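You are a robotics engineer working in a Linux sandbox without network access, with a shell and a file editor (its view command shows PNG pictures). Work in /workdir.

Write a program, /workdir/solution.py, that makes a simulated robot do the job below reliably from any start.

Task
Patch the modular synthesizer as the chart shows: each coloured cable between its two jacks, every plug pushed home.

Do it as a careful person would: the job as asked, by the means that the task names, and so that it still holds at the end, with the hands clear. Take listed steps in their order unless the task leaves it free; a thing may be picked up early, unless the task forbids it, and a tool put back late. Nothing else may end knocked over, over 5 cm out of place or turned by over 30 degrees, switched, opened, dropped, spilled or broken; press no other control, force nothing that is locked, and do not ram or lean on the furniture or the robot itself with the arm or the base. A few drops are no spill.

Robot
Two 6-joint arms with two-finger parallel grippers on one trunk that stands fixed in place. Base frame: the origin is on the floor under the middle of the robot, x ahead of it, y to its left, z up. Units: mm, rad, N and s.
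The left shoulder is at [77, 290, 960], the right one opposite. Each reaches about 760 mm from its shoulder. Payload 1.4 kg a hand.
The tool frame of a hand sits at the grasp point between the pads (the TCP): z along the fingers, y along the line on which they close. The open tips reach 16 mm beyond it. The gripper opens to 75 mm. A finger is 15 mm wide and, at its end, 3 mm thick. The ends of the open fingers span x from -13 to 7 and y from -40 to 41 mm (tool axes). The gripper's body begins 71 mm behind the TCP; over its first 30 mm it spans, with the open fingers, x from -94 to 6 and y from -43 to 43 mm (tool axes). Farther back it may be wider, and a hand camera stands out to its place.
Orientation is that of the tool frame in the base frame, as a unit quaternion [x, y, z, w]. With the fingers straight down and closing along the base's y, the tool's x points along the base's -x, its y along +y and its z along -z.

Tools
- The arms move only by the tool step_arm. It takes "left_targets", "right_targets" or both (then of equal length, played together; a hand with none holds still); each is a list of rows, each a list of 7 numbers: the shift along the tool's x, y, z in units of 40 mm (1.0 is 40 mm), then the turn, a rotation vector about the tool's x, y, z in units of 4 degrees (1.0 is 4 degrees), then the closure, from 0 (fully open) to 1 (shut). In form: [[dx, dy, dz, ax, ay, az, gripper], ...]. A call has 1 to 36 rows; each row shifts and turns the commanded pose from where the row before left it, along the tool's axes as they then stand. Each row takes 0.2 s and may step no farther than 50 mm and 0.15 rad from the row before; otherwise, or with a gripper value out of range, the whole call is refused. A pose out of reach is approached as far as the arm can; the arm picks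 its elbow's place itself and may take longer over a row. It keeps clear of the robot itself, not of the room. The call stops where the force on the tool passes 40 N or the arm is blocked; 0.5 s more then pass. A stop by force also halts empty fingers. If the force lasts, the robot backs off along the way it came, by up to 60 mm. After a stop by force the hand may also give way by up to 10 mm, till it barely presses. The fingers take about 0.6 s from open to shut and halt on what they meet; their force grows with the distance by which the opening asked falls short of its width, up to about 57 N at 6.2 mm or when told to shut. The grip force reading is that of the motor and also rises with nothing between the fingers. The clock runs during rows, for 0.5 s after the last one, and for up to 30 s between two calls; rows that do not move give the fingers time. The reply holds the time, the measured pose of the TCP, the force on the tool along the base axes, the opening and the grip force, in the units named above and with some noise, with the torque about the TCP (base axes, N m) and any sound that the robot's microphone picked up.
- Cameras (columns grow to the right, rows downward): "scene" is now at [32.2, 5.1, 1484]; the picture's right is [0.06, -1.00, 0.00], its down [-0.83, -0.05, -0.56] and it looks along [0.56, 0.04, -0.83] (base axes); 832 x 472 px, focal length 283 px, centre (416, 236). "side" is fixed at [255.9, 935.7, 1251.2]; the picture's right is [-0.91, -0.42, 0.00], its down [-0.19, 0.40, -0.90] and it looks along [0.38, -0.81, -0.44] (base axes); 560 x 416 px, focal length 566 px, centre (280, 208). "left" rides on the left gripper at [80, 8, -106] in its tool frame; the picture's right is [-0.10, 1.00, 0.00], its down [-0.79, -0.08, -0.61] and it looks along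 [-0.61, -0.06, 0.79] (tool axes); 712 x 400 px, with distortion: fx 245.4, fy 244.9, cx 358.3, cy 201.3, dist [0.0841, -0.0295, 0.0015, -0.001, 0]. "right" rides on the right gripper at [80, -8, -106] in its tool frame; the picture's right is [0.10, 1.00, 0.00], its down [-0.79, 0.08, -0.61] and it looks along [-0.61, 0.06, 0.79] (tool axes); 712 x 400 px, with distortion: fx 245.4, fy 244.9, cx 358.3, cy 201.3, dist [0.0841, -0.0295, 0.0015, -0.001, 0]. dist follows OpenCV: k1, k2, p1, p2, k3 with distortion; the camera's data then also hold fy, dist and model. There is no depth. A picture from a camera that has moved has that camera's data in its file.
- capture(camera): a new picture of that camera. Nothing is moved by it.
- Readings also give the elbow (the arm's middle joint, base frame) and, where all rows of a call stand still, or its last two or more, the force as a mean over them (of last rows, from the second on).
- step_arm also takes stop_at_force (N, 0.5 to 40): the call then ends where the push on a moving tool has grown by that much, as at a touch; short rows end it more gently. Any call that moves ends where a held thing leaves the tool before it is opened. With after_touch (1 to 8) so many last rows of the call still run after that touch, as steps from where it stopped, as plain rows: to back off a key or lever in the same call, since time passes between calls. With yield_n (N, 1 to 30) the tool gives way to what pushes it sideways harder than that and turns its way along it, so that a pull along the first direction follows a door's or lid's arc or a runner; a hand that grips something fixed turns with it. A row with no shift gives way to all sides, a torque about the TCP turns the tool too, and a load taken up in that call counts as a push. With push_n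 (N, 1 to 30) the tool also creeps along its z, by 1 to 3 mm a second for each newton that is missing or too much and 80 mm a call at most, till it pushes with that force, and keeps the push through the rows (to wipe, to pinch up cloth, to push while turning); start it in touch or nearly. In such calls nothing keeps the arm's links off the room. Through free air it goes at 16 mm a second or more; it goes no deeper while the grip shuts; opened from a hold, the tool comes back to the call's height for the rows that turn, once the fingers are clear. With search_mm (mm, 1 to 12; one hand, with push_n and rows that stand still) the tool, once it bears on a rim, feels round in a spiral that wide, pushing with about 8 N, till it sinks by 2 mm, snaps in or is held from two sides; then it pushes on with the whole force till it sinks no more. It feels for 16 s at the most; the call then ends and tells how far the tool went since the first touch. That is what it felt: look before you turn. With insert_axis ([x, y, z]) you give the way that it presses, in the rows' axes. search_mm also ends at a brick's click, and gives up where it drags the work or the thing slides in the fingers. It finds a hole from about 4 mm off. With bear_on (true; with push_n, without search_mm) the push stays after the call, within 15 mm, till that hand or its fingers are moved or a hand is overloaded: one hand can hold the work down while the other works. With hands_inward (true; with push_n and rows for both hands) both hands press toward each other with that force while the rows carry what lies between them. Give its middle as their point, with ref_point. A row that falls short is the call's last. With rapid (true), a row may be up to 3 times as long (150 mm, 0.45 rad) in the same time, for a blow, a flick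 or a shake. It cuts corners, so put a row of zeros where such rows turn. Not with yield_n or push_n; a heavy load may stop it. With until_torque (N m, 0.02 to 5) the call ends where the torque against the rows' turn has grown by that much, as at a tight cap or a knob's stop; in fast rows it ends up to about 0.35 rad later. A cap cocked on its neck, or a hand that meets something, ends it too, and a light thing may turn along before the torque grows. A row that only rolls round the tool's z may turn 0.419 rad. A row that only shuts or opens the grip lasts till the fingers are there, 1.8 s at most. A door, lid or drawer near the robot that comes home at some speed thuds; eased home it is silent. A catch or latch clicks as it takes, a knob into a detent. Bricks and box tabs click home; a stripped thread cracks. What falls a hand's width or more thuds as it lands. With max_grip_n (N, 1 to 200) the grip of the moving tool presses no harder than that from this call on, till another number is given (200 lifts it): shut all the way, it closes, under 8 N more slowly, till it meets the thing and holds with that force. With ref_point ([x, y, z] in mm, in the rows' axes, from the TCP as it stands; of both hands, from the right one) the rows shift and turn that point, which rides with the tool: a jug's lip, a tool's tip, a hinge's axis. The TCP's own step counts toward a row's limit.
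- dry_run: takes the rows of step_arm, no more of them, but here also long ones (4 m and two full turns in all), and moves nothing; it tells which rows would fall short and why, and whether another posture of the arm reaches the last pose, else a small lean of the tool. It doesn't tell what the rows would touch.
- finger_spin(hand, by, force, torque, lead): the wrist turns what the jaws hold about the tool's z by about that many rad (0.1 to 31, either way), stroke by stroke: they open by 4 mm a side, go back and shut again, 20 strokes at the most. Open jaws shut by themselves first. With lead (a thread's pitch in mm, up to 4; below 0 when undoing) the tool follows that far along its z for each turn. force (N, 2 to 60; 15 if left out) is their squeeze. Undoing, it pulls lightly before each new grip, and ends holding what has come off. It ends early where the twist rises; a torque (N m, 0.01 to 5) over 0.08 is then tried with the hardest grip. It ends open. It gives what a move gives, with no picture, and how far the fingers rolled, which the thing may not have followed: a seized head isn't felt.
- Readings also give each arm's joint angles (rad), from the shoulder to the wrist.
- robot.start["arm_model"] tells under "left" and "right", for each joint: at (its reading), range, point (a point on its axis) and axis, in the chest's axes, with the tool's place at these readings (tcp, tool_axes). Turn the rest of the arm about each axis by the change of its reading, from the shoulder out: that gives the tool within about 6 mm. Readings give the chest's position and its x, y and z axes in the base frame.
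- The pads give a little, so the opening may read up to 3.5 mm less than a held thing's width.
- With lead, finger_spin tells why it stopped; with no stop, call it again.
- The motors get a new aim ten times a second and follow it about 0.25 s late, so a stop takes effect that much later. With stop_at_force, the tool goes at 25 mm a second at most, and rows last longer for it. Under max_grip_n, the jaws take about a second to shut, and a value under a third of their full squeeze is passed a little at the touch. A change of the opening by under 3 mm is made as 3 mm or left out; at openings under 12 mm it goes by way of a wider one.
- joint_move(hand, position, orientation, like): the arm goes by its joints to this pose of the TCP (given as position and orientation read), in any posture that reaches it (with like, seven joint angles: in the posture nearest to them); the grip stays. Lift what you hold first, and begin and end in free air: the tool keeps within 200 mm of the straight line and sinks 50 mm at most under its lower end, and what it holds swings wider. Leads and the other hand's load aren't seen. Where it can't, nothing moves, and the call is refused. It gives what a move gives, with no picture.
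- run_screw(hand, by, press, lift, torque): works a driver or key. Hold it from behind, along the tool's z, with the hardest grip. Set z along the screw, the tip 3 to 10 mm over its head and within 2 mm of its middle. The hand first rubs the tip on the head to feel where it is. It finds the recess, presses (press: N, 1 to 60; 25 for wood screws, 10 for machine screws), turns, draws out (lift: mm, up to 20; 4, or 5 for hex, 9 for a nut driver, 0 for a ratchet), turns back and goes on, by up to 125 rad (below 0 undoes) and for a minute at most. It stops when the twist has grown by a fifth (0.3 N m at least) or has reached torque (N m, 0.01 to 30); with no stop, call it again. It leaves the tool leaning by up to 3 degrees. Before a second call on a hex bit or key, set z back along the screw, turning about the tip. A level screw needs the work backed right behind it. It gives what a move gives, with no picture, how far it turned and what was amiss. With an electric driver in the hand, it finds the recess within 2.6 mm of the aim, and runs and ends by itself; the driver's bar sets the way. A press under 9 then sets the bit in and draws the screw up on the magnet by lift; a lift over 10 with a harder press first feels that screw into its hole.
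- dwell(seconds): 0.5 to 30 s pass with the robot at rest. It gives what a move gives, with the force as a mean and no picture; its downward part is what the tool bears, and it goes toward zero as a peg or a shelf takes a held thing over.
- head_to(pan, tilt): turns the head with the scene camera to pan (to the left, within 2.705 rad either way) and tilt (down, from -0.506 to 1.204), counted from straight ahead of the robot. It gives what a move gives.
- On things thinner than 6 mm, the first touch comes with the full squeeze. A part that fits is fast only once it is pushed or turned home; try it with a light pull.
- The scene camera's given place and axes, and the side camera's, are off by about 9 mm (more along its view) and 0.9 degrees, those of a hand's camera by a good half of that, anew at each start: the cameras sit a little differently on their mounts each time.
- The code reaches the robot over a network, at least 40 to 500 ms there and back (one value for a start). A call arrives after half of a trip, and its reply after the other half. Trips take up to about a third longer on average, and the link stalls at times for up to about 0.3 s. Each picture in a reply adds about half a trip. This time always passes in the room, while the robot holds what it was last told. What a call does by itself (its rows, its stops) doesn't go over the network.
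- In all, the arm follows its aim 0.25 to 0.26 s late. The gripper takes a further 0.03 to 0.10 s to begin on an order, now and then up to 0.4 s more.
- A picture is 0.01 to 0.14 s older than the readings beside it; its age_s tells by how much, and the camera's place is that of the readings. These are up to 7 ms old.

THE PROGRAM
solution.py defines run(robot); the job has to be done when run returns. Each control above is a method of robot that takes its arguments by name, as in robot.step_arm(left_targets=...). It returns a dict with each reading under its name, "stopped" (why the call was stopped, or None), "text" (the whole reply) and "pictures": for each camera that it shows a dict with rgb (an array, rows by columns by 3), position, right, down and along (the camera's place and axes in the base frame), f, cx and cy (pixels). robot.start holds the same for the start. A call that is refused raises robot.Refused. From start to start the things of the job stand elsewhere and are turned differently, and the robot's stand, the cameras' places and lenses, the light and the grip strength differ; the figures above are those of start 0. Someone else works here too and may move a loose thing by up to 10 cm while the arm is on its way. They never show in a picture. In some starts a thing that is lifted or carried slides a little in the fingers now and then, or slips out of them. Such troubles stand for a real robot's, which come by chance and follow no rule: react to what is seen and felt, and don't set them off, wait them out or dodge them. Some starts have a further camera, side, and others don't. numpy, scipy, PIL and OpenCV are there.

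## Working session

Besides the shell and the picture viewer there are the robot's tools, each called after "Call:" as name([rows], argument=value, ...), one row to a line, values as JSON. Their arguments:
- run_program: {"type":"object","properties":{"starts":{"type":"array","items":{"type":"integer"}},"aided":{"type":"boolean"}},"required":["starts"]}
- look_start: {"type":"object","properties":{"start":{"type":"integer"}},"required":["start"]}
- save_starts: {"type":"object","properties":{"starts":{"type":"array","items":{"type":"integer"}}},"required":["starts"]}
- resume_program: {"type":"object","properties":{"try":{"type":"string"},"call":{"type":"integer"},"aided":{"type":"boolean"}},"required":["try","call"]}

Start 0 reads:
t: 0.0
left_position: [311.9, 119.4, 977.5]
left_orientation: [0.005, 1.0, -0.004, 0.001]
left_force: [-0.1, 0.5, -0.1]
left_moment: [0.0, 0.03, -0.01]
left_finger_gap: 75.0
left_grasp_force: 0.1
left_joint angles: [0.545, 0.281, 0.0, 1.515, 1.34, 1.564, 0.534]
left_elbow: [140.0, 252.0, 1214.1]
right_position: [265.0, -452.7, 976.0]
right_orientation: [0.006, 1.0, 0.0, -0.006]
right_force: [-0.1, -0.5, 0.7]
right_moment: [0.01, -0.02, -0.02]
right_finger_gap: 75.0
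right_grasp_force: 0.1
right_joint angles: [-0.548, 0.087, 0.0, 1.752, 1.312, 1.576, -0.536]
right_elbow: [97.0, -322.1, 1222.7]
chest position: [0.0, -0.1, 959.9]
chest axes: [[1.0, -0.0004, 0.0], [0.0004, 1.0, 0.0], [0.0, 0.0, 1.0]]
head pan, tilt: [0.065, 0.976]
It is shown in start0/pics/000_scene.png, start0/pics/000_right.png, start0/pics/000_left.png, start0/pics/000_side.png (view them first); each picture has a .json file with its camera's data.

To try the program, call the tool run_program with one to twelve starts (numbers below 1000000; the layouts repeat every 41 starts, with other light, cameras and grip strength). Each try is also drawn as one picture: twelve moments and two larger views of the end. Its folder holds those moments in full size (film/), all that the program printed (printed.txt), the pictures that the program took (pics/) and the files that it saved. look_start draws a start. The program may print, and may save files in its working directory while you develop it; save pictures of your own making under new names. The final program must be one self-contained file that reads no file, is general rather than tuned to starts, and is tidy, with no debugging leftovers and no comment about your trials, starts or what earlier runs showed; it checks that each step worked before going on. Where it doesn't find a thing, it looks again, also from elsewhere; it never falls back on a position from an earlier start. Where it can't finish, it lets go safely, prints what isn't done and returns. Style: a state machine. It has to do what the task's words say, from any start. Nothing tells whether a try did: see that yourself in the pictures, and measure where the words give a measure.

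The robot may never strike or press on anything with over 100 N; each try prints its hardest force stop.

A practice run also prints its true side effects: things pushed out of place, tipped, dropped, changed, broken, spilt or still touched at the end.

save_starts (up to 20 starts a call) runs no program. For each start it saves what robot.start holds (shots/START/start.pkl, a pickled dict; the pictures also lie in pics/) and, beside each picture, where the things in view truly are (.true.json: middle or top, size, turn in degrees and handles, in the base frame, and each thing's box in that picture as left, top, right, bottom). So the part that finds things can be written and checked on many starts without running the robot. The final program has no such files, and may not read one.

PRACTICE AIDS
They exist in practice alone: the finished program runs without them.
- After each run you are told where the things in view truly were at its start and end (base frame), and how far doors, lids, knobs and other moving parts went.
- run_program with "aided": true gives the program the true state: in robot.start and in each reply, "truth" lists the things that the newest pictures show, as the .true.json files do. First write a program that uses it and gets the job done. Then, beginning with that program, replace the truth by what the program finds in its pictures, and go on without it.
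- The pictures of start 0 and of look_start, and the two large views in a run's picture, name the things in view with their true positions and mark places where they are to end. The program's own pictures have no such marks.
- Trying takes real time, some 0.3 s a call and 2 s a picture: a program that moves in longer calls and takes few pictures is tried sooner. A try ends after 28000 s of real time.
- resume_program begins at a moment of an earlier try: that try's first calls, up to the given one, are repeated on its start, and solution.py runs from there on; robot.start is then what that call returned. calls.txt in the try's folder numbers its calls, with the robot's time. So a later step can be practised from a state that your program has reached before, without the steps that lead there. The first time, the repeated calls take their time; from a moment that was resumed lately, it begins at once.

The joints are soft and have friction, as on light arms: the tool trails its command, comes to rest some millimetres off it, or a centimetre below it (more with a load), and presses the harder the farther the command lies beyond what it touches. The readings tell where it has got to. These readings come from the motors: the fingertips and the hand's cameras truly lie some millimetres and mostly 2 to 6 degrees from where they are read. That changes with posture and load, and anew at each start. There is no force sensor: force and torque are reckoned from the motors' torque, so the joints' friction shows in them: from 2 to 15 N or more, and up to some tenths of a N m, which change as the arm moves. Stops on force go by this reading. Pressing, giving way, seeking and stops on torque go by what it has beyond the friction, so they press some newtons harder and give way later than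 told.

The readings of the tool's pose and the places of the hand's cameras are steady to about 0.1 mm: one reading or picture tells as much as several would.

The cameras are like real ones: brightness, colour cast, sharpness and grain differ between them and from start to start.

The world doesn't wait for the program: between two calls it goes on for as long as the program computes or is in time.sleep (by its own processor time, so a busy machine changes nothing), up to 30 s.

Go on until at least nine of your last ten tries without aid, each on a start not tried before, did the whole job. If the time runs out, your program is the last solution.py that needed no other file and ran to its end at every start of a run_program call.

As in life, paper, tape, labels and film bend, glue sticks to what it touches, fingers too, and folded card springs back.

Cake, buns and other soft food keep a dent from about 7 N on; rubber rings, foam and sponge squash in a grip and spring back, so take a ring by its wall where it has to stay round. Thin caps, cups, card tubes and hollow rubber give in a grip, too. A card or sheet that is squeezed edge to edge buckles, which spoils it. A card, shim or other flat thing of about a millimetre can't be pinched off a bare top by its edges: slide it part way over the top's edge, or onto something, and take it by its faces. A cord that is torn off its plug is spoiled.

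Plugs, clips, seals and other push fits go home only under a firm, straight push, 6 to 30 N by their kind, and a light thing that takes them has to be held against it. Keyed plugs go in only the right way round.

```bash
cd /workdir; ls -laR . | head -50; cat start0/pics/*.json; nproc; free -g; python3 -c "import cv2, numpy, scipy; print(cv2.__version__, numpy.__version__, scipy.__version__)"
```

```text
.:
total 16
drwxr-xr-x  4 agent agent 4096 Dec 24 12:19 .
drwxr-xr-x 22 root  root  4096 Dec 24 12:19 ..
drwxr-xr-x  2 agent agent 4096 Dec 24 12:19 pics
drwxr-xr-x  3 agent agent 4096 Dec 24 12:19 start0

./pics:
total 8
drwxr-xr-x 2 agent agent 4096 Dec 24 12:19 .
drwxr-xr-x 4 agent agent 4096 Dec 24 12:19 ..

./start0:
total 12
drwxr-xr-x 3 agent agent 4096 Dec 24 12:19 .
drwxr-xr-x 4 agent agent 4096 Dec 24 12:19 ..
drwxr-xr-x 2 agent agent 4096 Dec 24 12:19 pics

./start0/pics:
total 1660
drwxr-xr-x 2 agent agent   4096 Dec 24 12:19 .
drwxr-xr-x 3 agent agent   4096 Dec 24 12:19 ..
-rw-r--r-- 1 agent agent    273 Jan  1  1970 000_left.json
-rw-r--r-- 1 agent agent 358304 Jan  1  1970 000_left.png
-rw-r--r-- 1 agent agent    273 Jan  1  1970 000_right.json
-rw-r--r-- 1 agent agent 385549 Jan  1  1970 000_right.png
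-rw-r--r-- 1 agent agent    191 Jan  1  1970 000_scene.json
-rw-r--r-- 1 agent agent 520998 Jan  1  1970 000_scene.png
-rw-r--r-- 1 agent agent    197 Jan  1  1970 000_side.json
-rw-r--r-- 1 agent agent 397655 Jan  1  1970 000_side.png
{"position": [232.4, 128.8, 1083.0], "right": [0.1097, 0.994, -0.0083], "down": [0.7853, -0.0814, 0.6138], "along": [0.6094, -0.0738, -0.7894], "f": 245.4, "cx": 358.3, "cy": 201.3, "fy": 244.9, "dist": [0.0841, -0.0295, 0.0015, -0.001, 0], "model": "radial", "age_s": 0.1}{"position": [186.5, -459.0, 1082.8], "right": [-0.084, 0.9965, 0.002], "down": [0.7949, 0.0659, 0.6031], "along": [0.6009, 0.0523, -0.7977], "f": 245.4, "cx": 358.3, "cy": 201.3, "fy": 244.9, "dist": [0.0841, -0.0295, 0.0015, -0.001, 0], "model": "radial", "age_s": 0.103}{"position": [32.2, 5.1, 1484.0], "right": [0.0641, -0.9979, 0.0], "down": [-0.8261, -0.0531, -0.561], "along": [0.5599, 0.036, -0.8278], "f": 282.9, "cx": 416.0, "cy": 236.0, "age_s": 0.106}{"position": [255.9, 935.7, 1251.2], "right": [-0.9062, -0.4228, 0.0], "down": [-0.1878, 0.4026, -0.8959], "along": [0.3788, -0.8119, -0.4442], "f": 565.6, "cx": 280.0, "cy": 208.0, "age_s": 0.102}2
               total        used        free      shared  buff/cache   available
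Mem:               3           0           3           0           0           3
Swap:              0           0           0
4.12.0 2.3.5 1.16.1
```

View /workdir/start0/pics/000_scene.png

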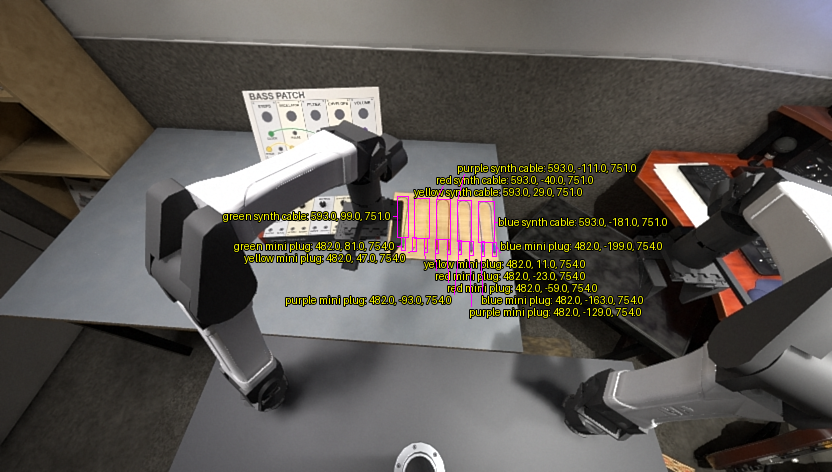

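View /workdir/start0/pics/000_right.png

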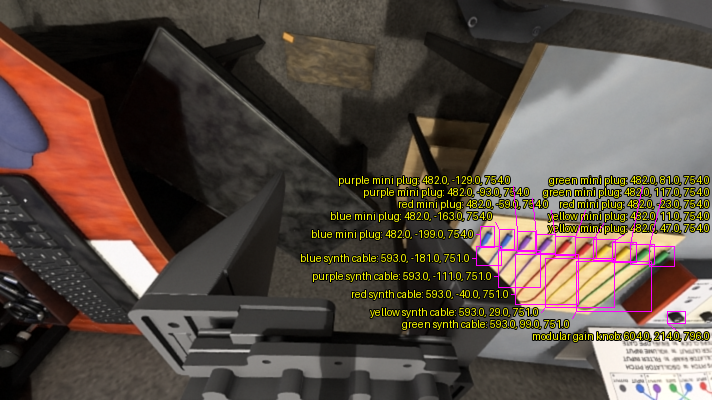

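View /workdir/start0/pics/000_left.png

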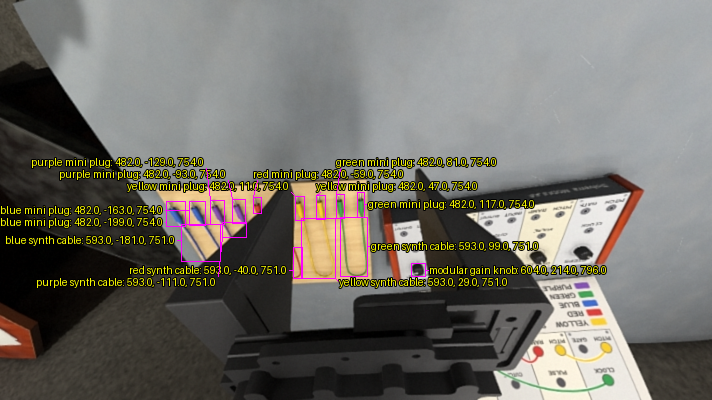

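View /workdir/start0/pics/000_side.png

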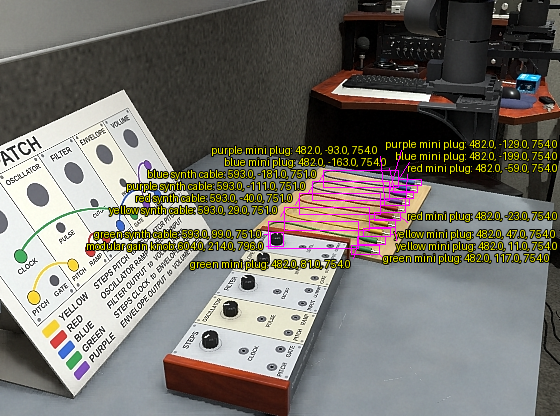

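Call:
save_starts(starts=[0,1,2,3,4,5,6,7,8,9,10,11,12,13,14,15,16,17,18,19])

```text
shots/0: start.pkl, pics/000_scene.true.json, pics/000_right.true.json, pics/000_left.true.json, pics/000_side.true.json
shots/1: start.pkl, pics/000_scene.true.json, pics/000_right.true.json, pics/000_left.true.json, pics/000_side.true.json
shots/2: start.pkl, pics/000_scene.true.json, pics/000_right.true.json, pics/000_left.true.json, pics/000_side.true.json
shots/3: start.pkl, pics/000_scene.true.json, pics/000_right.true.json, pics/000_left.true.json, pics/000_side.true.json
shots/4: start.pkl, pics/000_scene.true.json, pics/000_right.true.json, pics/000_left.true.json, pics/000_side.true.json
shots/5: start.pkl, pics/000_scene.true.json, pics/000_right.true.json, pics/000_left.true.json, pics/000_side.true.json
shots/6: start.pkl, pics/000_scene.true.json, pics/000_right.true.json, pics/000_left.true.json, pics/000_side.true.json
shots/7: start.pkl, pics/000_scene.true.json, pics/000_right.true.json, pics/000_left.true.json, pics/000_side.true.json
shots/8: start.pkl, pics/000_scene.true.json, pics/000_right.true.json, pics/000_left.true.json, pics/000_side.true.json
shots/9: start.pkl, pics/000_scene.true.json, pics/000_right.true.json, pics/000_left.true.json, pics/000_side.true.json
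shots/10: start.pkl, pics/000_scene.true.json, pics/000_right.true.json, pics/000_left.true.json, pics/000_side.true.json
shots/11: start.pkl, pics/000_scene.true.json, pics/000_right.true.json, pics/000_left.true.json, pics/000_side.true.json
shots/12: start.pkl, pics/000_scene.true.json, pics/000_right.true.json, pics/000_left.true.json, pics/000_side.true.json
shots/13: start.pkl, pics/000_scene.true.json, pics/000_right.true.json, pics/000_left.true.json, pics/000_side.true.json
shots/14: start.pkl, pics/000_scene.true.json, pics/000_right.true.json, pics/000_left.true.json, pics/000_side.true.json
shots/15: start.pkl, pics/000_scene.true.json, pics/000_right.true.json, pics/000_left.true.json, pics/000_side.true.json
shots/16: start.pkl, pics/000_scene.true.json, pics/000_right.true.json, pics/000_left.true.json, pics/000_side.true.json
shots/17: start.pkl, pics/000_scene.true.json, pics/000_right.true.json, pics/000_left.true.json, pics/000_side.true.json
shots/18: start.pkl, pics/000_scene.true.json, pics/000_right.true.json, pics/000_left.true.json, pics/000_side.true.json
shots/19: start.pkl, pics/000_scene.true.json, pics/000_right.true.json, pics/000_left.true.json, pics/000_side.true.json
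```

Call:
save_starts(starts=[20,21,22,23,24,25,26,27,28,29,30,31,32,33,34,35,36,37,38,39])

```text
shots/20: start.pkl, pics/000_scene.true.json, pics/000_right.true.json, pics/000_left.true.json, pics/000_side.true.json
shots/21: start.pkl, pics/000_scene.true.json, pics/000_right.true.json, pics/000_left.true.json, pics/000_side.true.json
shots/22: start.pkl, pics/000_scene.true.json, pics/000_right.true.json, pics/000_left.true.json, pics/000_side.true.json
shots/23: start.pkl, pics/000_scene.true.json, pics/000_right.true.json, pics/000_left.true.json, pics/000_side.true.json
shots/24: start.pkl, pics/000_scene.true.json, pics/000_right.true.json, pics/000_left.true.json, pics/000_side.true.json
shots/25: start.pkl, pics/000_scene.true.json, pics/000_right.true.json, pics/000_left.true.json, pics/000_side.true.json
shots/26: start.pkl, pics/000_scene.true.json, pics/000_right.true.json, pics/000_left.true.json, pics/000_side.true.json
shots/27: start.pkl, pics/000_scene.true.json, pics/000_right.true.json, pics/000_left.true.json, pics/000_side.true.json
shots/28: start.pkl, pics/000_scene.true.json, pics/000_right.true.json, pics/000_left.true.json, pics/000_side.true.json
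shots/29: start.pkl, pics/000_scene.true.json, pics/000_right.true.json, pics/000_left.true.json, pics/000_side.true.json
shots/30: start.pkl, pics/000_scene.true.json, pics/000_right.true.json, pics/000_left.true.json, pics/000_side.true.json
shots/31: start.pkl, pics/000_scene.true.json, pics/000_right.true.json, pics/000_left.true.json, pics/000_side.true.json
shots/32: start.pkl, pics/000_scene.true.json, pics/000_right.true.json, pics/000_left.true.json, pics/000_side.true.json
shots/33: start.pkl, pics/000_scene.true.json, pics/000_right.true.json, pics/000_left.true.json, pics/000_side.true.json
shots/34: start.pkl, pics/000_scene.true.json, pics/000_right.true.json, pics/000_left.true.json, pics/000_side.true.json
shots/35: start.pkl, pics/000_scene.true.json, pics/000_right.true.json, pics/000_left.true.json, pics/000_side.true.json
shots/36: start.pkl, pics/000_scene.true.json, pics/000_right.true.json, pics/000_left.true.json, pics/000_side.true.json
shots/37: start.pkl, pics/000_scene.true.json, pics/000_right.true.json, pics/000_left.true.json, pics/000_side.true.json
shots/38: start.pkl, pics/000_scene.true.json, pics/000_right.true.json, pics/000_left.true.json, pics/000_side.true.json
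shots/39: start.pkl, pics/000_scene.true.json, pics/000_right.true.json, pics/000_left.true.json, pics/000_side.true.json
```

```bash
cd /workdir; ls shots/0/pics; cat shots/0/pics/000_scene.true.json; echo; python3 -c "
import pickle,pprint
s=pickle.load(open('shots/0/start.pkl','rb'))
for k,v in s.items():
    if k=='pictures':
        for c,p in v.items(): print(c,{a:(b.shape if a=='rgb' else b) for a,b in p.items()})
    else: print(k,':',v)
"
```

```text
000_left.json
000_left.png
000_left.true.json
000_right.json
000_right.png
000_right.true.json
000_scene.json
000_scene.png
000_scene.true.json
000_side.json
000_side.png
000_side.true.json
{"time_s": 0.0, "things": [{"name": "yellow synth cable", "centre": [593.0, 29.0, 751.0], "corners": [[505.0, 11.0, 754.0], [668.0, 16.0, 751.0], [668.0, 43.0, 751.0], [505.0, 47.0, 754.0]], "top_z": 754.0, "box": [414, 198, 429, 238]}, {"name": "yellow mini plug", "centre": [482.0, 47.0, 754.0], "size": [10.0, 10.0, 50.0], "yaw": -90.0, "tilt": 90, "foot_top_z": [749.0, 759.0], "box": [412, 237, 416, 251]}, {"name": "yellow mini plug", "centre": [482.0, 11.0, 754.0], "size": [10.0, 10.0, 50.0], "yaw": -90.0, "tilt": 90, "foot_top_z": [749.0, 759.0], "box": [424, 238, 427, 252]}, {"name": "red synth cable", "centre": [593.0, -40.0, 751.0], "corners": [[505.0, -59.0, 754.0], [668.0, -54.0, 751.0], [668.0, -27.0, 751.0], [505.0, -23.0, 754.0]], "top_z": 754.0, "box": [436, 199, 450, 239]}, {"name": "red mini plug", "centre": [482.0, -23.0, 754.0], "size": [10.0, 10.0, 50.0], "yaw": -90.0, "tilt": 90, "foot_top_z": [749.0, 759.0], "box": [435, 239, 438, 253]}, {"name": "red mini plug", "centre": [482.0, -59.0, 754.0], "size": [10.0, 10.0, 50.0], "yaw": -90.0, "tilt": 90, "foot_top_z": [749.0, 759.0], "box": [447, 239, 450, 254]},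 {"name": "blue synth cable", "centre": [593.0, -181.0, 751.0], "corners": [[505.0, -199.0, 754.0], [668.0, -194.0, 751.0], [668.0, -167.0, 751.0], [505.0, -163.0, 754.0]], "top_z": 754.0, "box": [478, 201, 494, 242]}, {"name": "blue mini plug", "centre": [482.0, -163.0, 754.0], "size": [10.0, 10.0, 50.0], "yaw": -90.0, "tilt": 90, "foot_top_z": [749.0, 759.0], "box": [481, 241, 484, 256]}, {"name": "blue mini plug", "centre": [482.0, -199.0, 754.0], "size": [10.0, 10.0, 50.0], "yaw": -90.0, "tilt": 90, "foot_top_z": [749.0, 759.0], "box": [492, 242, 496, 256]}, {"name": "green synth cable", "centre": [593.0, 99.0, 751.0], "corners": [[505.0, 81.0, 754.0], [669.0, 85.0, 751.0], [668.0, 113.0, 751.0], [505.0, 117.0, 754.0]], "top_z": 754.0, "box": [397, 196, 408, 237]}, {"name": "green mini plug", "centre": [482.0, 117.0, 754.0], "size": [10.0, 10.0, 50.0], "yaw": -90.0, "tilt": 90, "foot_top_z": [749.0, 759.0]}, {"name": "green mini plug", "centre": [482.0, 81.0, 754.0], "size": [10.0, 10.0, 50.0], "yaw": -90.0, "tilt": 90, "foot_top_z": [749.0, 759.0], "box": [401, 237, 405, 250]}, {"name": "purple synth cable", "centre": [593.0, -111.0, 751.0], "corners": [[505.0, -129.0, 754.0], [668.0, -124.0, 751.0], [668.0, -97.0, 751.0], [505.0, -93.0, 754.0]], "top_z": 754.0, "box": [457, 200, 471, 241]}, {"name": "purple mini plug", "centre": [482.0, -93.0, 754.0], "size": [10.0, 10.0, 50.0], "yaw": -90.0, "tilt": 90, "foot_top_z": [749.0, 759.0], "box": [458, 240, 461, 254]}, {"name": "purple mini plug", "centre": [482.0, -129.0, 754.0], "size": [10.0, 10.0, 50.0], "yaw": -90.0, "tilt": 90, "foot_top_z": [749.0, 759.0], "box": [469, 241, 473, 255]}, {"name": "modular gain knob", "centre": [604.0, 214.0, 796.0], "handles": [[604.0, 214.0, 797.0]], "moves": "turns", "axis": [0.0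, 0.0, -1.0], "pivot": [604.0, 214.0, 789.0], "now": 218.0, "shut_open": [0.0, 270.0]}]}
stopped : None
text : t: 0.0
left_position: [311.9, 119.4, 977.5]
left_orientation: [0.005, 1.0, -0.004, 0.001]
left_force: [-0.1, 0.5, -0.1]
left_moment: [0.0, 0.03, -0.01]
left_finger_gap: 75.0
left_grasp_force: 0.1
left_joint angles: [0.545, 0.281, 0.0, 1.515, 1.34, 1.564, 0.534]
left_elbow: [140.0, 252.0, 1214.1]
right_position: [265.0, -452.7, 976.0]
right_orientation: [0.006, 1.0, 0.0, -0.006]
right_force: [-0.1, -0.5, 0.7]
right_moment: [0.01, -0.02, -0.02]
right_finger_gap: 75.0
right_grasp_force: 0.1
right_joint angles: [-0.548, 0.087, 0.0, 1.752, 1.312, 1.576, -0.536]
right_elbow: [97.0, -322.1, 1222.7]
chest position: [0.0, -0.1, 959.9]
chest axes: [[1.0, -0.0004, 0.0], [0.0004, 1.0, 0.0], [0.0, 0.0, 1.0]]
head pan, tilt: [0.065, 0.976]
t : 0.0
left_position : [311.9, 119.4, 977.5]
left_orientation : [0.005, 1.0, -0.004, 0.001]
left_force : [-0.1, 0.5, -0.1]
left_moment : [0.0, 0.03, -0.01]
left_finger_gap : 75.0
left_grasp_force : 0.1
left_joint angles : [0.545, 0.281, 0.0, 1.515, 1.34, 1.564, 0.534]
left_elbow : [140.0, 252.0, 1214.1]
right_position : [265.0, -452.7, 976.0]
right_orientation : [0.006, 1.0, 0.0, -0.006]
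right_force : [-0.1, -0.5, 0.7]
right_moment : [0.01, -0.02, -0.02]
right_finger_gap : 75.0
right_grasp_force : 0.1
right_joint angles : [-0.548, 0.087, 0.0, 1.752, 1.312, 1.576, -0.536]
right_elbow : [97.0, -322.1, 1222.7]
chest position : [0.0, -0.1, 959.9]
chest axes : [[1.0, -0.0004, 0.0], [0.0004, 1.0, 0.0], [0.0, 0.0, 1.0]]
head pan, tilt : [0.065, 0.976]
scene {'position': array([  32.2,    5.1, 1484. ]), 'right': array([ 0.0641, -0.9979,  0.    ]), 'down': array([-0.8261, -0.0531, -0.561 ]), 'along': array([ 0.5599,  0.036 , -0.8278]), 'f': 282.9, 'cx': 416.0, 'cy': 236.0, 'age_s': 0.106, 'rgb': (472, 832, 3)}
right {'position': array([ 186.5, -459. , 1082.8]), 'right': array([-0.084 ,  0.9965,  0.002 ]), 'down': array([0.7949, 0.0659, 0.6031]), 'along': array([ 0.6009,  0.0523, -0.7977]), 'f': 245.4, 'cx': 358.3, 'cy': 201.3, 'fy': 244.9, 'dist': array([ 0.0841, -0.0295,  0.0015, -0.001 ,  0.    ]), 'model': 'radial', 'age_s': 0.103, 'rgb': (400, 712, 3)}
left {'position': array([ 232.4,  128.8, 1083. ]), 'right': array([ 0.1097,  0.994 , -0.0083]), 'down': array([ 0.7853, -0.0814,  0.6138]), 'along': array([ 0.6094, -0.0738, -0.7894]), 'f': 245.4, 'cx': 358.3, 'cy': 201.3, 'fy': 244.9, 'dist': array([ 0.0841, -0.0295,  0.0015, -0.001 ,  0.    ]), 'model': 'radial', 'age_s': 0.1, 'rgb': (400, 712, 3)}
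side {'position': array([ 255.9,  935.7, 1251.2]), 'right': array([-0.9062, -0.4228,  0.    ]), 'down': array([-0.1878,  0.4026, -0.8959]), 'along': array([ 0.3788, -0.8119, -0.4442]), 'f': 565.6, 'cx': 280.0, 'cy': 208.0, 'age_s': 0.102, 'rgb': (416, 560, 3)}
arm_model : {'left': {'at': [0.54524, 0.28065, 0.0, 1.51407, 1.34111, 1.56364, 0.53459], 'range': [[-2.58309, 3.01942], [-1.53589, 2.05949], [0.0, 0.0], [0.03491, 3.05433], [-1.53589, 1.53589], [0.03491, 3.10669], [-2.05949, 2.05949]], 'point': [[60.0, 300.0, -40.9], [77.1, 289.6, 0.0], [77.1, 289.6, 0.0], [139.6, 251.7, 253.7], [355.3, 120.9, 257.7], [389.4, 100.2, 184.0], [355.7, 120.3, 148.4]], 'axis': [[0.0, 0.0, -1.0], [0.5187, 0.855, 0.0], [0.0, 0.0, 0.0], [0.5187, 0.855, 0.0], [0.5187, 0.855, 0.0], [0.855, -0.5187, 0.0057], [-0.0012, 0.009, 1.0]], 'slides': [False, False, False, False, False, False, False], 'tcp': [311.8, 119.6, 17.4], 'tool_axes': [[-0.9999, 0.0107, -0.0013], [0.0107, 0.9999, -0.009], [0.0012, -0.009, -1.0]]}, 'right': {'at': [-0.54803, 0.08692, 0.0, 1.75301, 1.31196, 1.57656, -0.53582], 'range': [[-2.58309, 3.01942], [-1.53589, 2.05949], [0.0, 0.0], [0.03491, 3.05433], [-1.53589, 1.53589], [0.03491, 3.10669], [-2.05949, 2.05949]], 'point': [[60.0, -300.0, -40.9], [77.1, -310.4, 0.0], [77.1, -310.4, 0.0], [96.6, -322.3, 263.0], [311.9, -453.7, 255.7], [344.9, -473.9, 181.3], [310.8, -453.3, 146.4]], 'axis': [[0.0, 0.0, 1.0], [0.521, 0.8536, 0.0], [0.0, 0.0, 0.0], [0.521, 0.8536, 0.0], [0.521, 0.8536, 0.0], [-0.8535, 0.5209, 0.0104], [-0.0119, 0.0005, -0.9999]], 'slides': [False, False, False, False, False, False, False], 'tcp': [265.2, -452.7, 15.9], 'tool_axes': [[-0.9999, 0.0121, 0.0119], [0.0121, 0.9999, 0.0003], [-0.0119, 0.0005, -0.9999]]}}
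```

```bash
cd /workdir; mkdir -p tmp; cat > tmp/mont.py <<'E'
import sys,cv2,numpy as np
def mont(files,out,cols,scale=1.0,crop=None):
    ims=[]
    for f in files:
        im=cv2.imread(f)
        if im is None: continue
        if crop: im=im[crop[1]:crop[3],crop[0]:crop[2]]
        im=cv2.resize(im,None,fx=scale,fy=scale,interpolation=cv2.INTER_CUBIC if scale>1 else cv2.INTER_AREA)
        cv2.putText(im,f[-32:],(4,14),0,0.45,(0,255,255),1)
        ims.append(im)
    h=max(i.shape[0] for i in ims);w=max(i.shape[1] for i in ims)
    rows=(len(ims)+cols-1)//cols
    M=np.zeros((rows*h,cols*w,3),np.uint8)
    for k,i in enumerate(ims):
        M[k//cols*h:k//cols*h+i.shape[0],k%cols*w:k%cols*w+i.shape[1]]=i
    cv2.imwrite(out,M)
if __name__=='__main__':
    mont(sys.argv[4:],sys.argv[1],int(sys.argv[2]),float(sys.argv[3]))
E
python3 tmp/mont.py tmp/a.png 2 1 shots/{1,2,3,4,5,6}/pics/000_scene.png; python3 tmp/mont.py tmp/b.png 3 1 shots/{0,1,2,3,4,5,6,7,8}/pics/000_side.png
```

```text
(no output)
```

View /workdir/tmp/a.png

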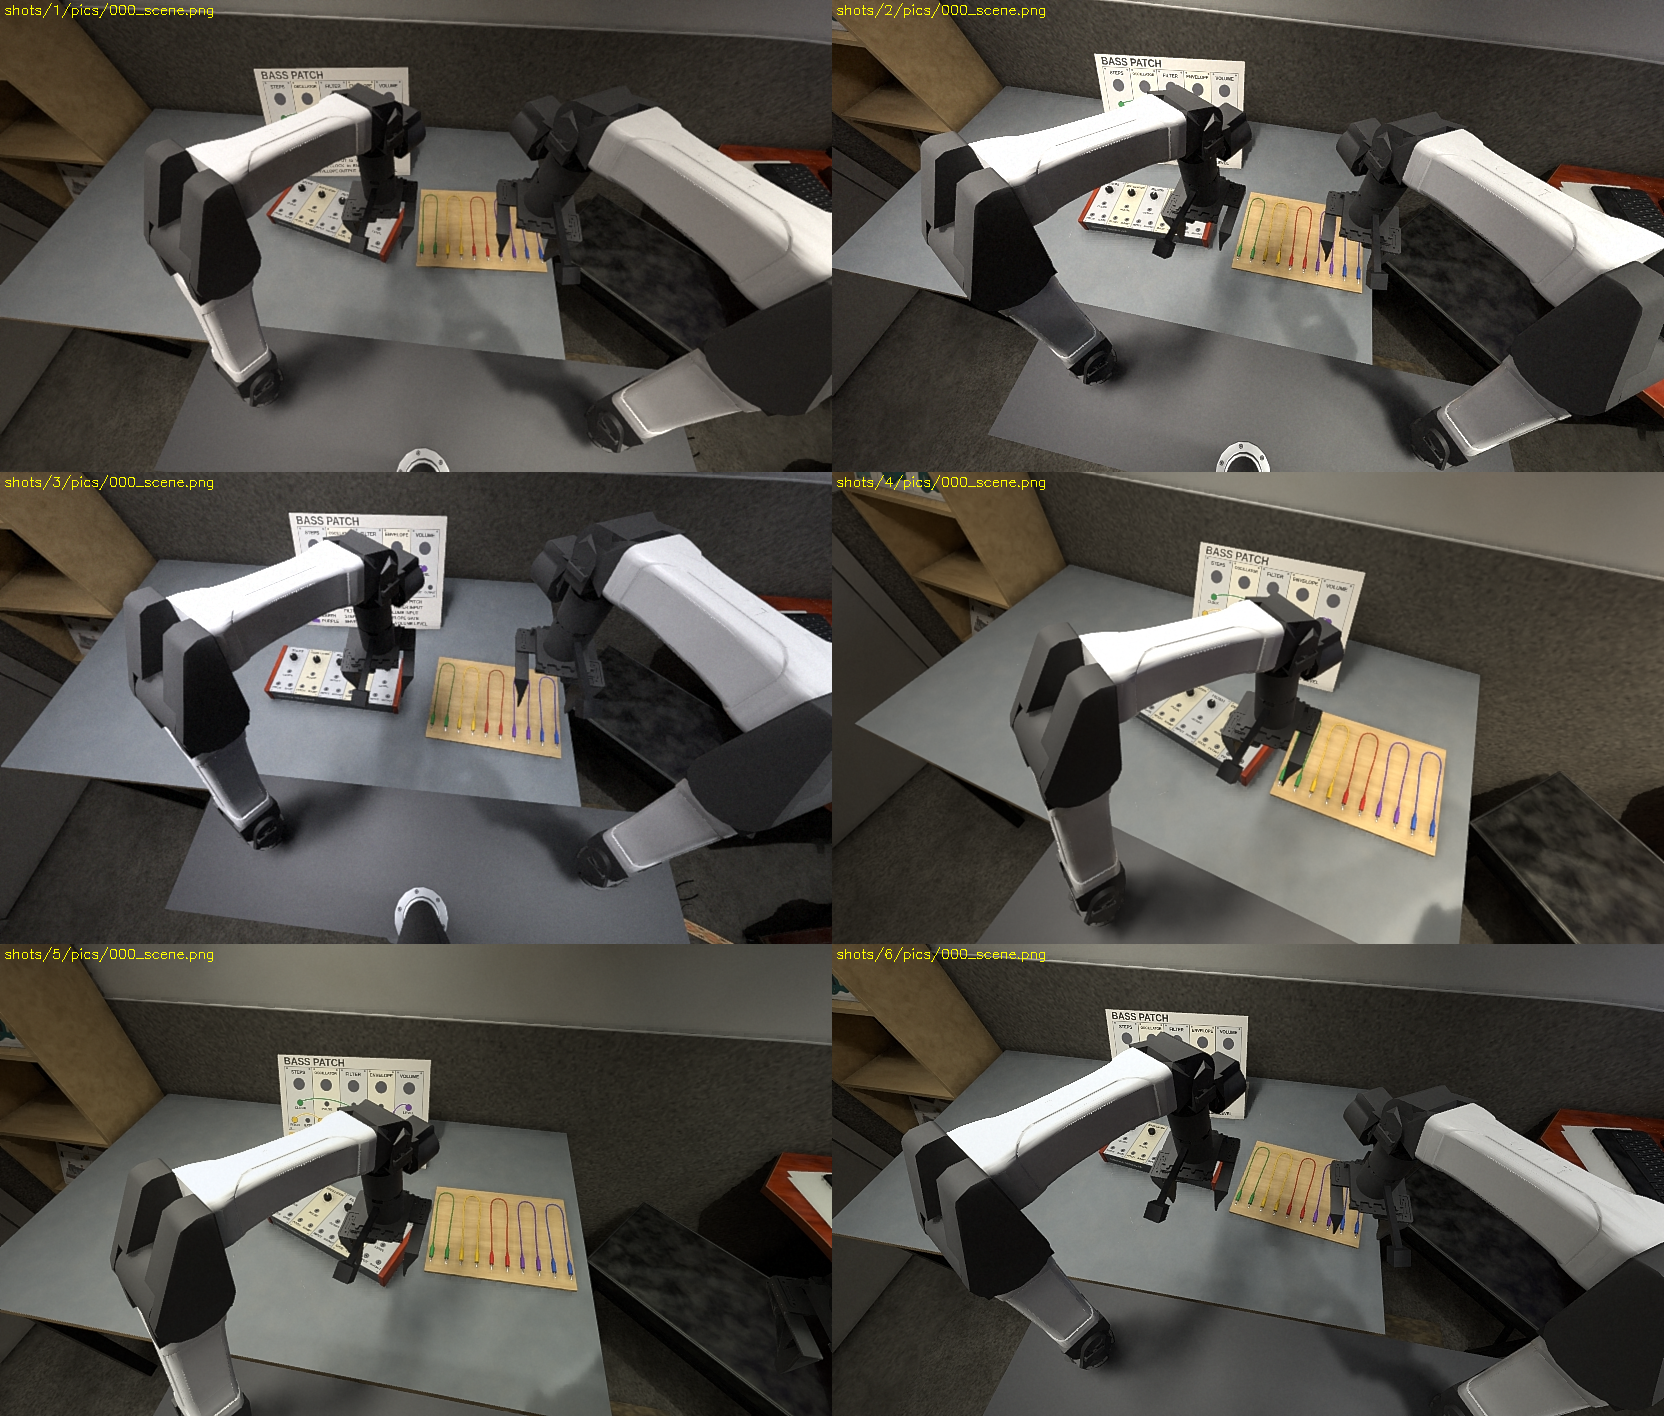

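View /workdir/tmp/b.png

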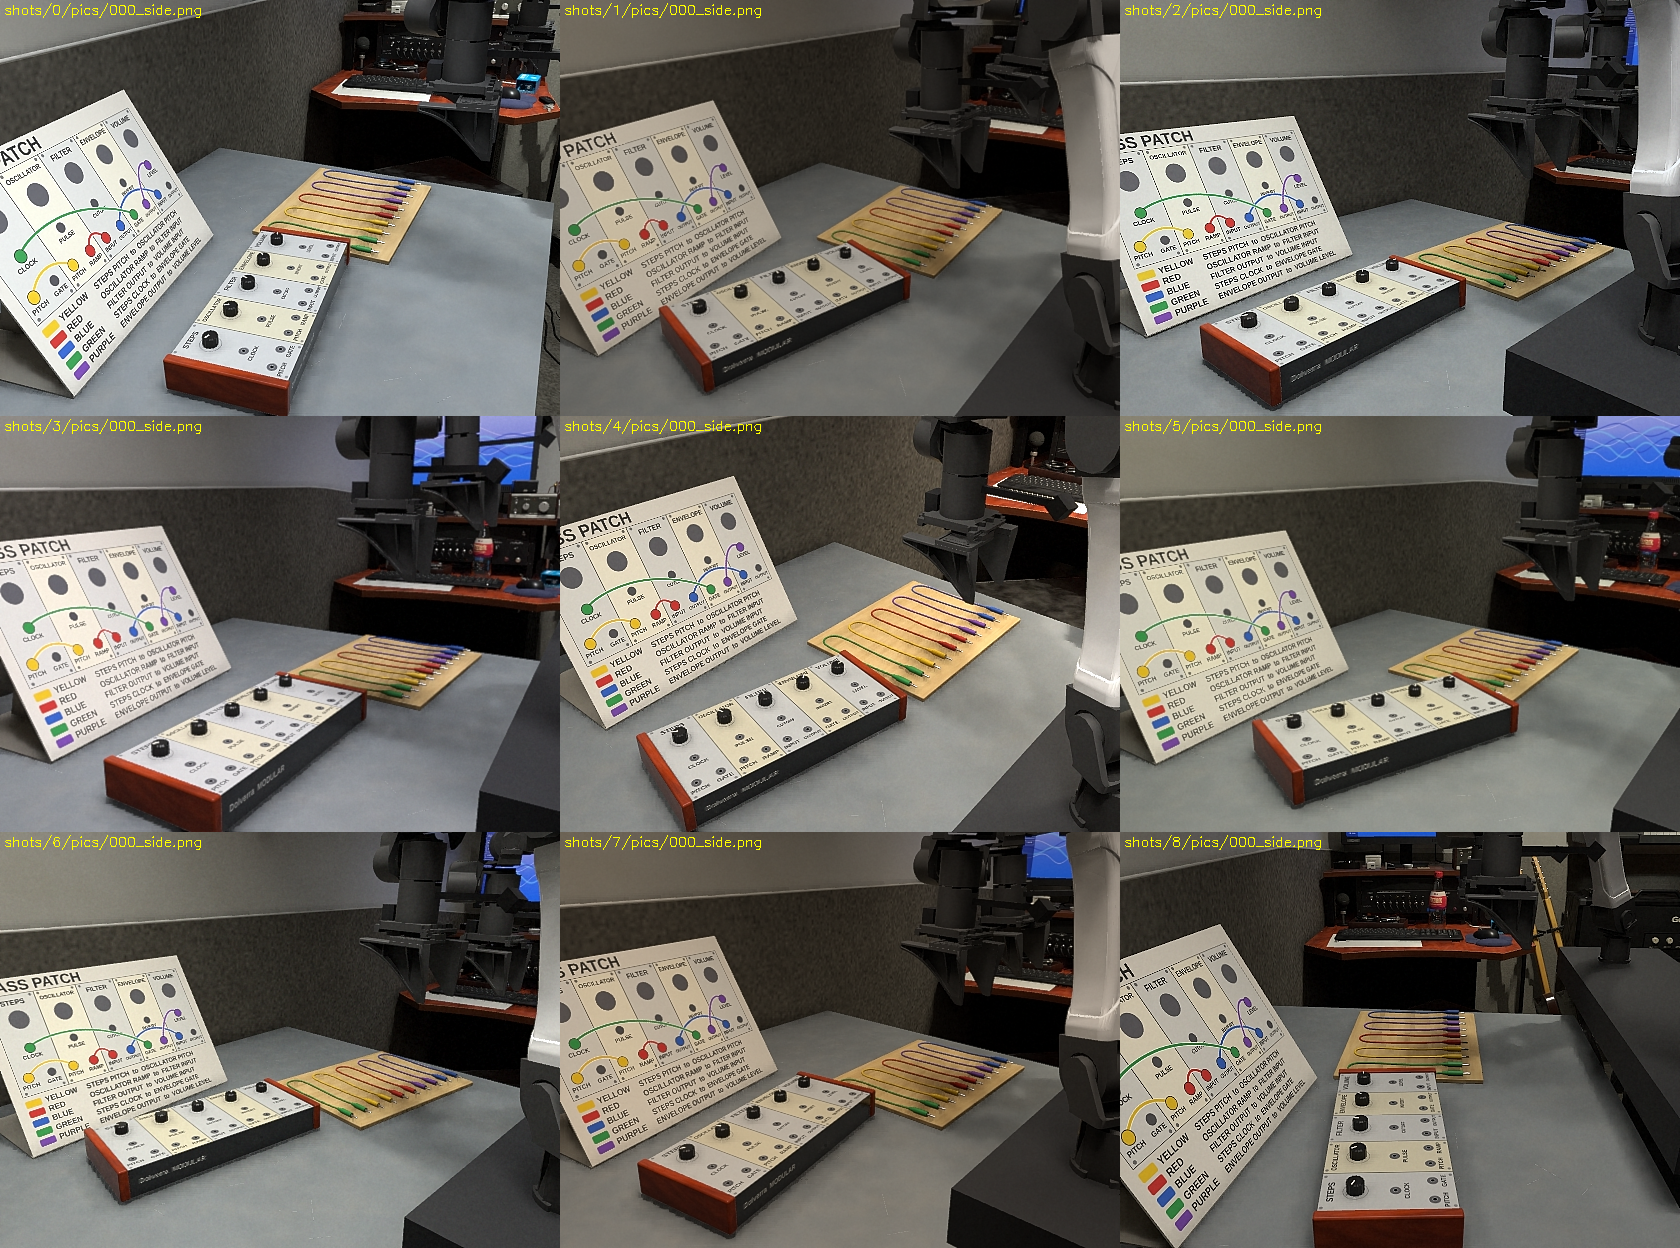

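```bash
cd /workdir; cat > tmp/stat.py <<'E'
import json,pickle,glob,numpy as np
for i in range(40):
    s=pickle.load(open(f'shots/{i}/start.pkl','rb'))
    th={}
    for f in glob.glob(f'shots/{i}/pics/*.true.json'):
        for t in json.load(open(f))['things']:
            th[(t['name'],tuple(t['centre']))]=t
    pl=[t for t in th.values() if 'plug' in t['name']]
    pl.sort(key=lambda t:-t['centre'][1])
    kn=[t for t in th.values() if 'plug' not in t['name'] and 'cable' not in t['name']]
    print(i,len(pl),''.join(t['name'][0] for t in pl),pl[0]['centre'],pl[-1]['centre'],pl[0]['yaw'],[(t['name'],t['centre'],t.get('now')) for t in kn],list(s['pictures']),s['left_position'],s['right_position'],s['chest position'],s['head pan, tilt'])
E
python3 tmp/stat.py
```

```text
0 10 ggyyrrppbb [482.0, 117.0, 754.0] [482.0, -199.0, 754.0] -90.0 [('modular gain knob', [604.0, 214.0, 796.0], 218.0)] ['scene', 'right', 'left', 'side'] [311.9, 119.4, 977.5] [265.0, -452.7, 976.0] [0.0, -0.1, 959.9] [0.065, 0.976]
1 10 ggyyrrppbb [430.0, 48.0, 754.0] [446.0, -268.0, 754.0] -87.0 [('modular gain knob', [504.0, 155.0, 796.0], 218.0)] ['scene', 'right', 'left', 'side'] [315.6, 109.0, 977.5] [300.1, -145.9, 1013.8] [0.0, 0.1, 960.0] [0.099, 1.019]
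2 10 ggyyrrppbb [399.0, 104.0, 754.0] [398.0, -212.0, 754.0] -90.0 [('modular gain knob', [510.0, 242.0, 796.0], 218.0)] ['scene', 'right', 'left', 'side'] [297.0, 153.4, 977.0] [310.9, -122.2, 977.4] [0.0, 0.1, 960.0] [0.211, 1.042]
3 10 ggyyrrppbb [372.0, 8.0, 754.0] [349.0, -307.0, 754.0] -94.0 [('modular gain knob', [499.0, 143.0, 796.0], 218.0)] ['scene', 'right', 'left', 'side'] [315.1, 111.8, 977.7] [288.6, -167.3, 1026.5] [0.3, 0.1, 960.1] [0.106, 1.065]
4 10 ggyyrrppbb [426.0, 136.0, 754.0] [432.0, -180.0, 754.0] -89.0 [('modular gain knob', [494.0, 225.0, 796.0], 218.0)] ['scene', 'right', 'left', 'side'] [305.2, 136.2, 977.4] [265.0, -448.4, 974.5] [0.0, -0.2, 960.2] [0.408, 0.894]
5 10 ggyyrrppbb [480.0, 62.0, 754.0] [487.0, -254.0, 754.0] -89.0 [('modular gain knob', [502.0, 158.0, 796.0], 218.0)] ['scene', 'right', 'left', 'side'] [312.8, 121.8, 976.9] [254.6, -471.2, 975.7] [0.1, -0.0, 960.1] [0.166, 0.833]
6 10 ggyyrrppbb [469.0, 123.0, 754.0] [426.0, -190.0, 754.0] -98.0 [] ['scene', 'right', 'left', 'side'] [294.3, 158.6, 1015.9] [306.0, -133.3, 977.7] [0.2, -0.1, 960.0] [0.182, 0.974]
7 10 ggyyrrppbb [377.0, 140.0, 754.0] [380.0, -176.0, 754.0] -89.0 [] ['scene', 'right', 'left', 'side'] [303.2, 140.3, 977.6] [319.8, -98.9, 977.6] [0.1, -0.0, 960.0] [0.073, 1.037]
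8 10 ggyyrrppbb [409.0, 111.0, 754.0] [418.0, -204.0, 754.0] -88.0 [] ['scene', 'right', 'left', 'side'] [311.6, 121.1, 999.4] [320.0, -99.4, 977.7] [-0.1, -0.1, 960.0] [0.279, 1.031]
9 10 ggyyrrppbb [410.0, 28.0, 754.0] [417.0, -288.0, 754.0] -89.0 [('modular gain knob', [477.0, 129.0, 796.0], 218.0)] ['scene', 'right', 'left', 'side'] [266.6, 56.1, 1005.4] [297.4, -152.2, 977.2] [0.2, 0.1, 960.0] [-0.148, 1.0]
10 10 ggyyrrppbb [431.0, 65.0, 754.0] [428.0, -251.0, 754.0] -90.0 [('modular gain knob', [523.0, 147.0, 796.0], 218.0)] ['scene', 'right', 'left', 'side'] [318.9, 99.1, 977.6] [285.8, -173.4, 1018.7] [-0.1, -0.1, 959.9] [0.003, 0.998]
11 10 ggyyrrppbb [405.0, 98.0, 754.0] [420.0, -217.0, 754.0] -87.0 [] ['scene', 'right', 'left', 'side'] [263.9, 75.8, 977.5] [297.0, -153.7, 977.2] [-0.0, -0.0, 959.8] [0.045, 1.005]
12 10 ggyyrrppbb [437.0, 129.0, 754.0] [418.0, -187.0, 754.0] -93.0 [('modular gain knob', [547.0, 243.0, 796.0], 218.0)] ['scene', 'right', 'left', 'side'] [305.1, 135.1, 977.5] [268.4, -450.3, 1026.9] [0.0, -0.1, 959.9] [0.012, 1.019]
13 10 ggyyrrppbb [439.0, 2.0, 754.0] [475.0, -312.0, 754.0] -83.0 [('modular gain knob', [618.0, 141.0, 796.0], 218.0)] ['scene', 'right', 'left', 'side'] [269.5, 52.4, 977.2] [239.6, -484.0, 996.5] [-0.1, 0.0, 960.1] [0.225, 0.81]
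14 10 ggyyrrppbb [492.0, 63.0, 754.0] [468.0, -252.0, 754.0] -94.0 [('modular gain knob', [541.0, 161.0, 796.0], 218.0)] ['scene', 'right', 'left', 'side'] [320.3, 97.9, 977.2] [253.4, -470.6, 998.4] [0.0, 0.1, 960.1] [0.201, 1.14]
15 10 ggyyrrppbb [510.0, 49.0, 754.0] [515.0, -267.0, 754.0] -89.0 [('modular gain knob', [531.0, 163.0, 796.0], 218.0)] ['scene', 'right', 'left', 'side'] [258.3, 87.2, 1008.1] [253.1, -469.7, 1006.6] [-0.0, 0.1, 960.1] [0.241, 0.815]
16 10 ggyyrrppbb [431.0, 152.0, 754.0] [389.0, -161.0, 754.0] -98.0 [('modular gain knob', [497.0, 251.0, 796.0], 218.0)] ['scene', 'right', 'left', 'side'] [304.9, 136.8, 977.3] [303.8, -141.5, 1013.7] [0.0, -0.1, 960.1] [0.225, 1.035]
17 10 ggyyrrppbb [466.0, 54.0, 754.0] [492.0, -261.0, 754.0] -85.0 [('modular gain knob', [588.0, 150.0, 796.0], 218.0)] ['scene', 'right', 'left', 'side'] [317.7, 103.3, 977.5] [250.8, -470.1, 974.3] [-0.0, -0.0, 960.0] [-0.007, 0.983]
18 10 ggyyrrppbb [442.0, 63.0, 754.0] [480.0, -251.0, 754.0] -83.0 [] ['scene', 'right', 'left', 'side'] [265.4, 72.4, 977.0] [340.9, -199.0, 977.5] [-0.2, 0.3, 960.1] [-0.154, 1.012]
19 10 ggyyrrppbb [416.0, 19.0, 754.0] [428.0, -296.0, 754.0] -88.0 [('modular gain knob', [491.0, 143.0, 796.0], 218.0)] ['scene', 'right', 'left', 'side'] [268.1, 62.0, 977.3] [336.9, -206.4, 977.4] [-0.1, -0.1, 959.9] [0.019, 1.0]
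20 10 ggyyrrppbb [359.0, 121.0, 754.0] [391.0, -193.0, 754.0] -84.0 [('modular gain knob', [521.0, 233.0, 796.0], 218.0)] ['scene', 'right', 'left', 'side'] [341.3, 202.8, 977.0] [312.6, -117.9, 977.6] [0.1, -0.0, 960.1] [0.237, 1.133]
21 10 ggyyrrppbb [441.0, 119.0, 754.0] [436.0, -197.0, 754.0] -91.0 [('modular gain knob', [477.0, 201.0, 796.0], 218.0)] ['scene', 'right', 'left', 'side'] [299.7, 151.6, 976.9] [303.7, -144.1, 1023.0] [0.0, 0.0, 959.9] [-0.084, 0.84]
22 10 ggyyrrppbb [420.0, 128.0, 754.0] [371.0, -184.0, 754.0] -99.0 [('modular gain knob', [510.0, 218.0, 796.0], 218.0)] ['scene', 'right', 'left', 'side'] [340.8, 202.2, 977.0] [302.3, -145.4, 977.0] [0.0, -0.0, 959.9] [0.129, 1.037]
23 10 ggyyrrppbb [387.0, 135.0, 754.0] [322.0, -174.0, 754.0] -102.0 [] ['scene', 'right', 'left', 'side'] [339.5, 204.7, 977.1] [310.8, -126.9, 977.0] [-0.0, -0.1, 959.9] [0.197, 1.051]
24 10 ggyyrrppbb [467.0, 145.0, 754.0] [473.0, -171.0, 754.0] -89.0 [] ['scene', 'right', 'left', 'side'] [303.5, 143.0, 977.4] [278.3, -437.1, 976.0] [-0.0, -0.0, 960.0] [0.429, 0.948]
25 10 ggyyrrppbb [389.0, 17.0, 754.0] [431.0, -296.0, 754.0] -83.0 [('modular gain knob', [484.0, 147.0, 796.0], 218.0)] ['scene', 'right', 'left', 'side'] [264.0, 71.7, 977.5] [279.1, -182.8, 1029.0] [-0.1, 0.1, 960.2] [-0.087, 1.009]
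26 10 ggyyrrppbb [380.0, 4.0, 754.0] [392.0, -311.0, 754.0] -88.0 [] ['scene', 'right', 'left', 'side'] [314.0, 120.8, 976.9] [328.5, -219.7, 977.2] [0.1, -0.0, 960.1] [0.066, 1.045]
27 10 ggyyrrppbb [451.0, 52.0, 754.0] [464.0, -263.0, 754.0] -88.0 [('modular gain knob', [548.0, 187.0, 796.0], 218.0)] ['scene', 'right', 'left', 'side'] [309.0, 127.4, 1003.5] [255.6, -469.3, 975.6] [-0.1, -0.0, 960.1] [0.396, 0.84]
28 10 ggyyrrppbb [378.0, 19.0, 754.0] [404.0, -296.0, 754.0] -85.0 [] ['scene', 'right', 'left', 'side'] [267.2, 65.1, 977.3] [330.7, -217.4, 977.1] [0.1, 0.0, 960.0] [-0.024, 1.033]
29 10 ggyyrrppbb [476.0, 60.0, 754.0] [476.0, -256.0, 754.0] -90.0 [('modular gain knob', [601.0, 154.0, 796.0], 218.0)] ['scene', 'right', 'left', 'side'] [254.6, 102.6, 1014.7] [254.3, -472.2, 1002.4] [-0.1, -0.1, 960.2] [-0.089, 0.958]
30 10 ggyyrrppbb [430.0, 2.0, 754.0] [449.0, -313.0, 754.0] -87.0 [] ['scene', 'right', 'left', 'side'] [316.4, 106.6, 977.5] [334.7, -209.6, 977.2] [-0.0, 0.0, 960.1] [-0.093, 0.977]
31 10 ggyyrrppbb [349.0, 103.0, 754.0] [408.0, -207.0, 754.0] -79.0 [] ['scene', 'right', 'left', 'side'] [295.1, 160.1, 1007.9] [309.6, -129.3, 999.0] [0.1, 0.1, 960.1] [0.07, 1.045]
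32 10 ggyyrrppbb [340.0, 51.0, 754.0] [294.0, -262.0, 754.0] -98.0 [] ['scene', 'right', 'left', 'side'] [270.1, 51.4, 977.3] [285.6, -173.8, 1031.7] [-0.2, 0.0, 960.1] [-0.019, 1.068]
33 10 ggyyrrppbb [371.0, 64.0, 754.0] [355.0, -252.0, 754.0] -93.0 [] ['scene', 'right', 'left', 'side'] [304.3, 138.4, 1020.2] [309.4, -125.1, 1005.7] [-0.1, -0.0, 960.0] [-0.061, 1.03]
34 10 ggyyrrppbb [348.0, 30.0, 754.0] [343.0, -286.0, 754.0] -91.0 [] ['scene', 'right', 'left', 'side'] [263.7, 70.9, 998.3] [343.4, -247.8, 977.2] [0.0, 0.0, 960.1] [-0.131, 1.031]
35 10 ggyyrrppbb [427.0, 125.0, 754.0] [424.0, -191.0, 754.0] -90.0 [('modular gain knob', [562.0, 225.0, 796.0], 218.0)] ['scene', 'right', 'left', 'side'] [287.0, 173.9, 1023.8] [265.1, -449.8, 975.4] [-0.1, 0.1, 960.0] [0.143, 0.888]
36 10 ggyyrrppbb [394.0, 64.0, 754.0] [439.0, -249.0, 754.0] -82.0 [('modular gain knob', [520.0, 199.0, 796.0], 218.0)] ['scene', 'right', 'left', 'side'] [319.4, 97.6, 977.5] [308.8, -127.2, 977.4] [-0.0, 0.0, 959.9] [-0.061, 0.951]
37 10 ggyyrrppbb [382.0, 156.0, 754.0] [414.0, -158.0, 754.0] -84.0 [] ['scene', 'right', 'left', 'side'] [290.5, 165.2, 1008.3] [321.0, -92.8, 977.7] [-0.0, 0.1, 960.1] [0.148, 0.995]
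38 10 ggyyrrppbb [417.0, 51.0, 754.0] [488.0, -257.0, 754.0] -77.0 [('modular gain knob', [600.0, 176.0, 796.0], 218.0)] ['scene', 'right', 'left', 'side'] [308.8, 126.8, 977.6] [254.4, -470.7, 1011.5] [-0.1, -0.1, 960.0] [-0.096, 0.923]
39 10 ggyyrrppbb [488.0, 64.0, 754.0] [470.0, -252.0, 754.0] -93.0 [('modular gain knob', [569.0, 167.0, 796.0], 218.0)] ['scene', 'right', 'left', 'side'] [257.9, 89.7, 1014.0] [251.3, -467.7, 975.7] [0.1, -0.2, 959.9] [-0.045, 0.948]
```

Call:
look_start(start=4)

```text
t: 0.0
left_position: [305.2, 136.2, 977.4]
left_orientation: [0.005, 1.0, -0.005, 0.002]
left_force: [0.3, 0.1, 0.3]
left_moment: [-0.04, -0.01, 0.0]
left_finger_gap: 74.9
left_grasp_force: 0.0
left_joint angles: [0.513, 0.223, 0.0, 1.587, 1.325, 1.564, 0.503]
left_elbow: [128.1, 261.0, 1217.0]
right_position: [265.0, -448.4, 974.5]
right_orientation: [0.004, 1.0, -0.001, -0.006]
right_force: [-0.7, 0.3, 0.2]
right_moment: [-0.04, 0.01, -0.02]
right_finger_gap: 74.9
right_grasp_force: 0.0
right_joint angles: [-0.534, 0.075, 0.0, 1.772, 1.304, 1.58, -0.527]
right_elbow: [94.2, -320.0, 1223.1]
chest position: [0.0, -0.2, 960.2]
chest axes: [[1.0, 0.0, 0.0], [0.0, 1.0, 0.0], [0.0, 0.0, 1.0]]
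head pan, tilt: [0.408, 0.894]
pictures: runs/003_start4/pics/000_scene.png, runs/003_start4/pics/000_right.png, runs/003_start4/pics/000_left.png, runs/003_start4/pics/000_side.png
```

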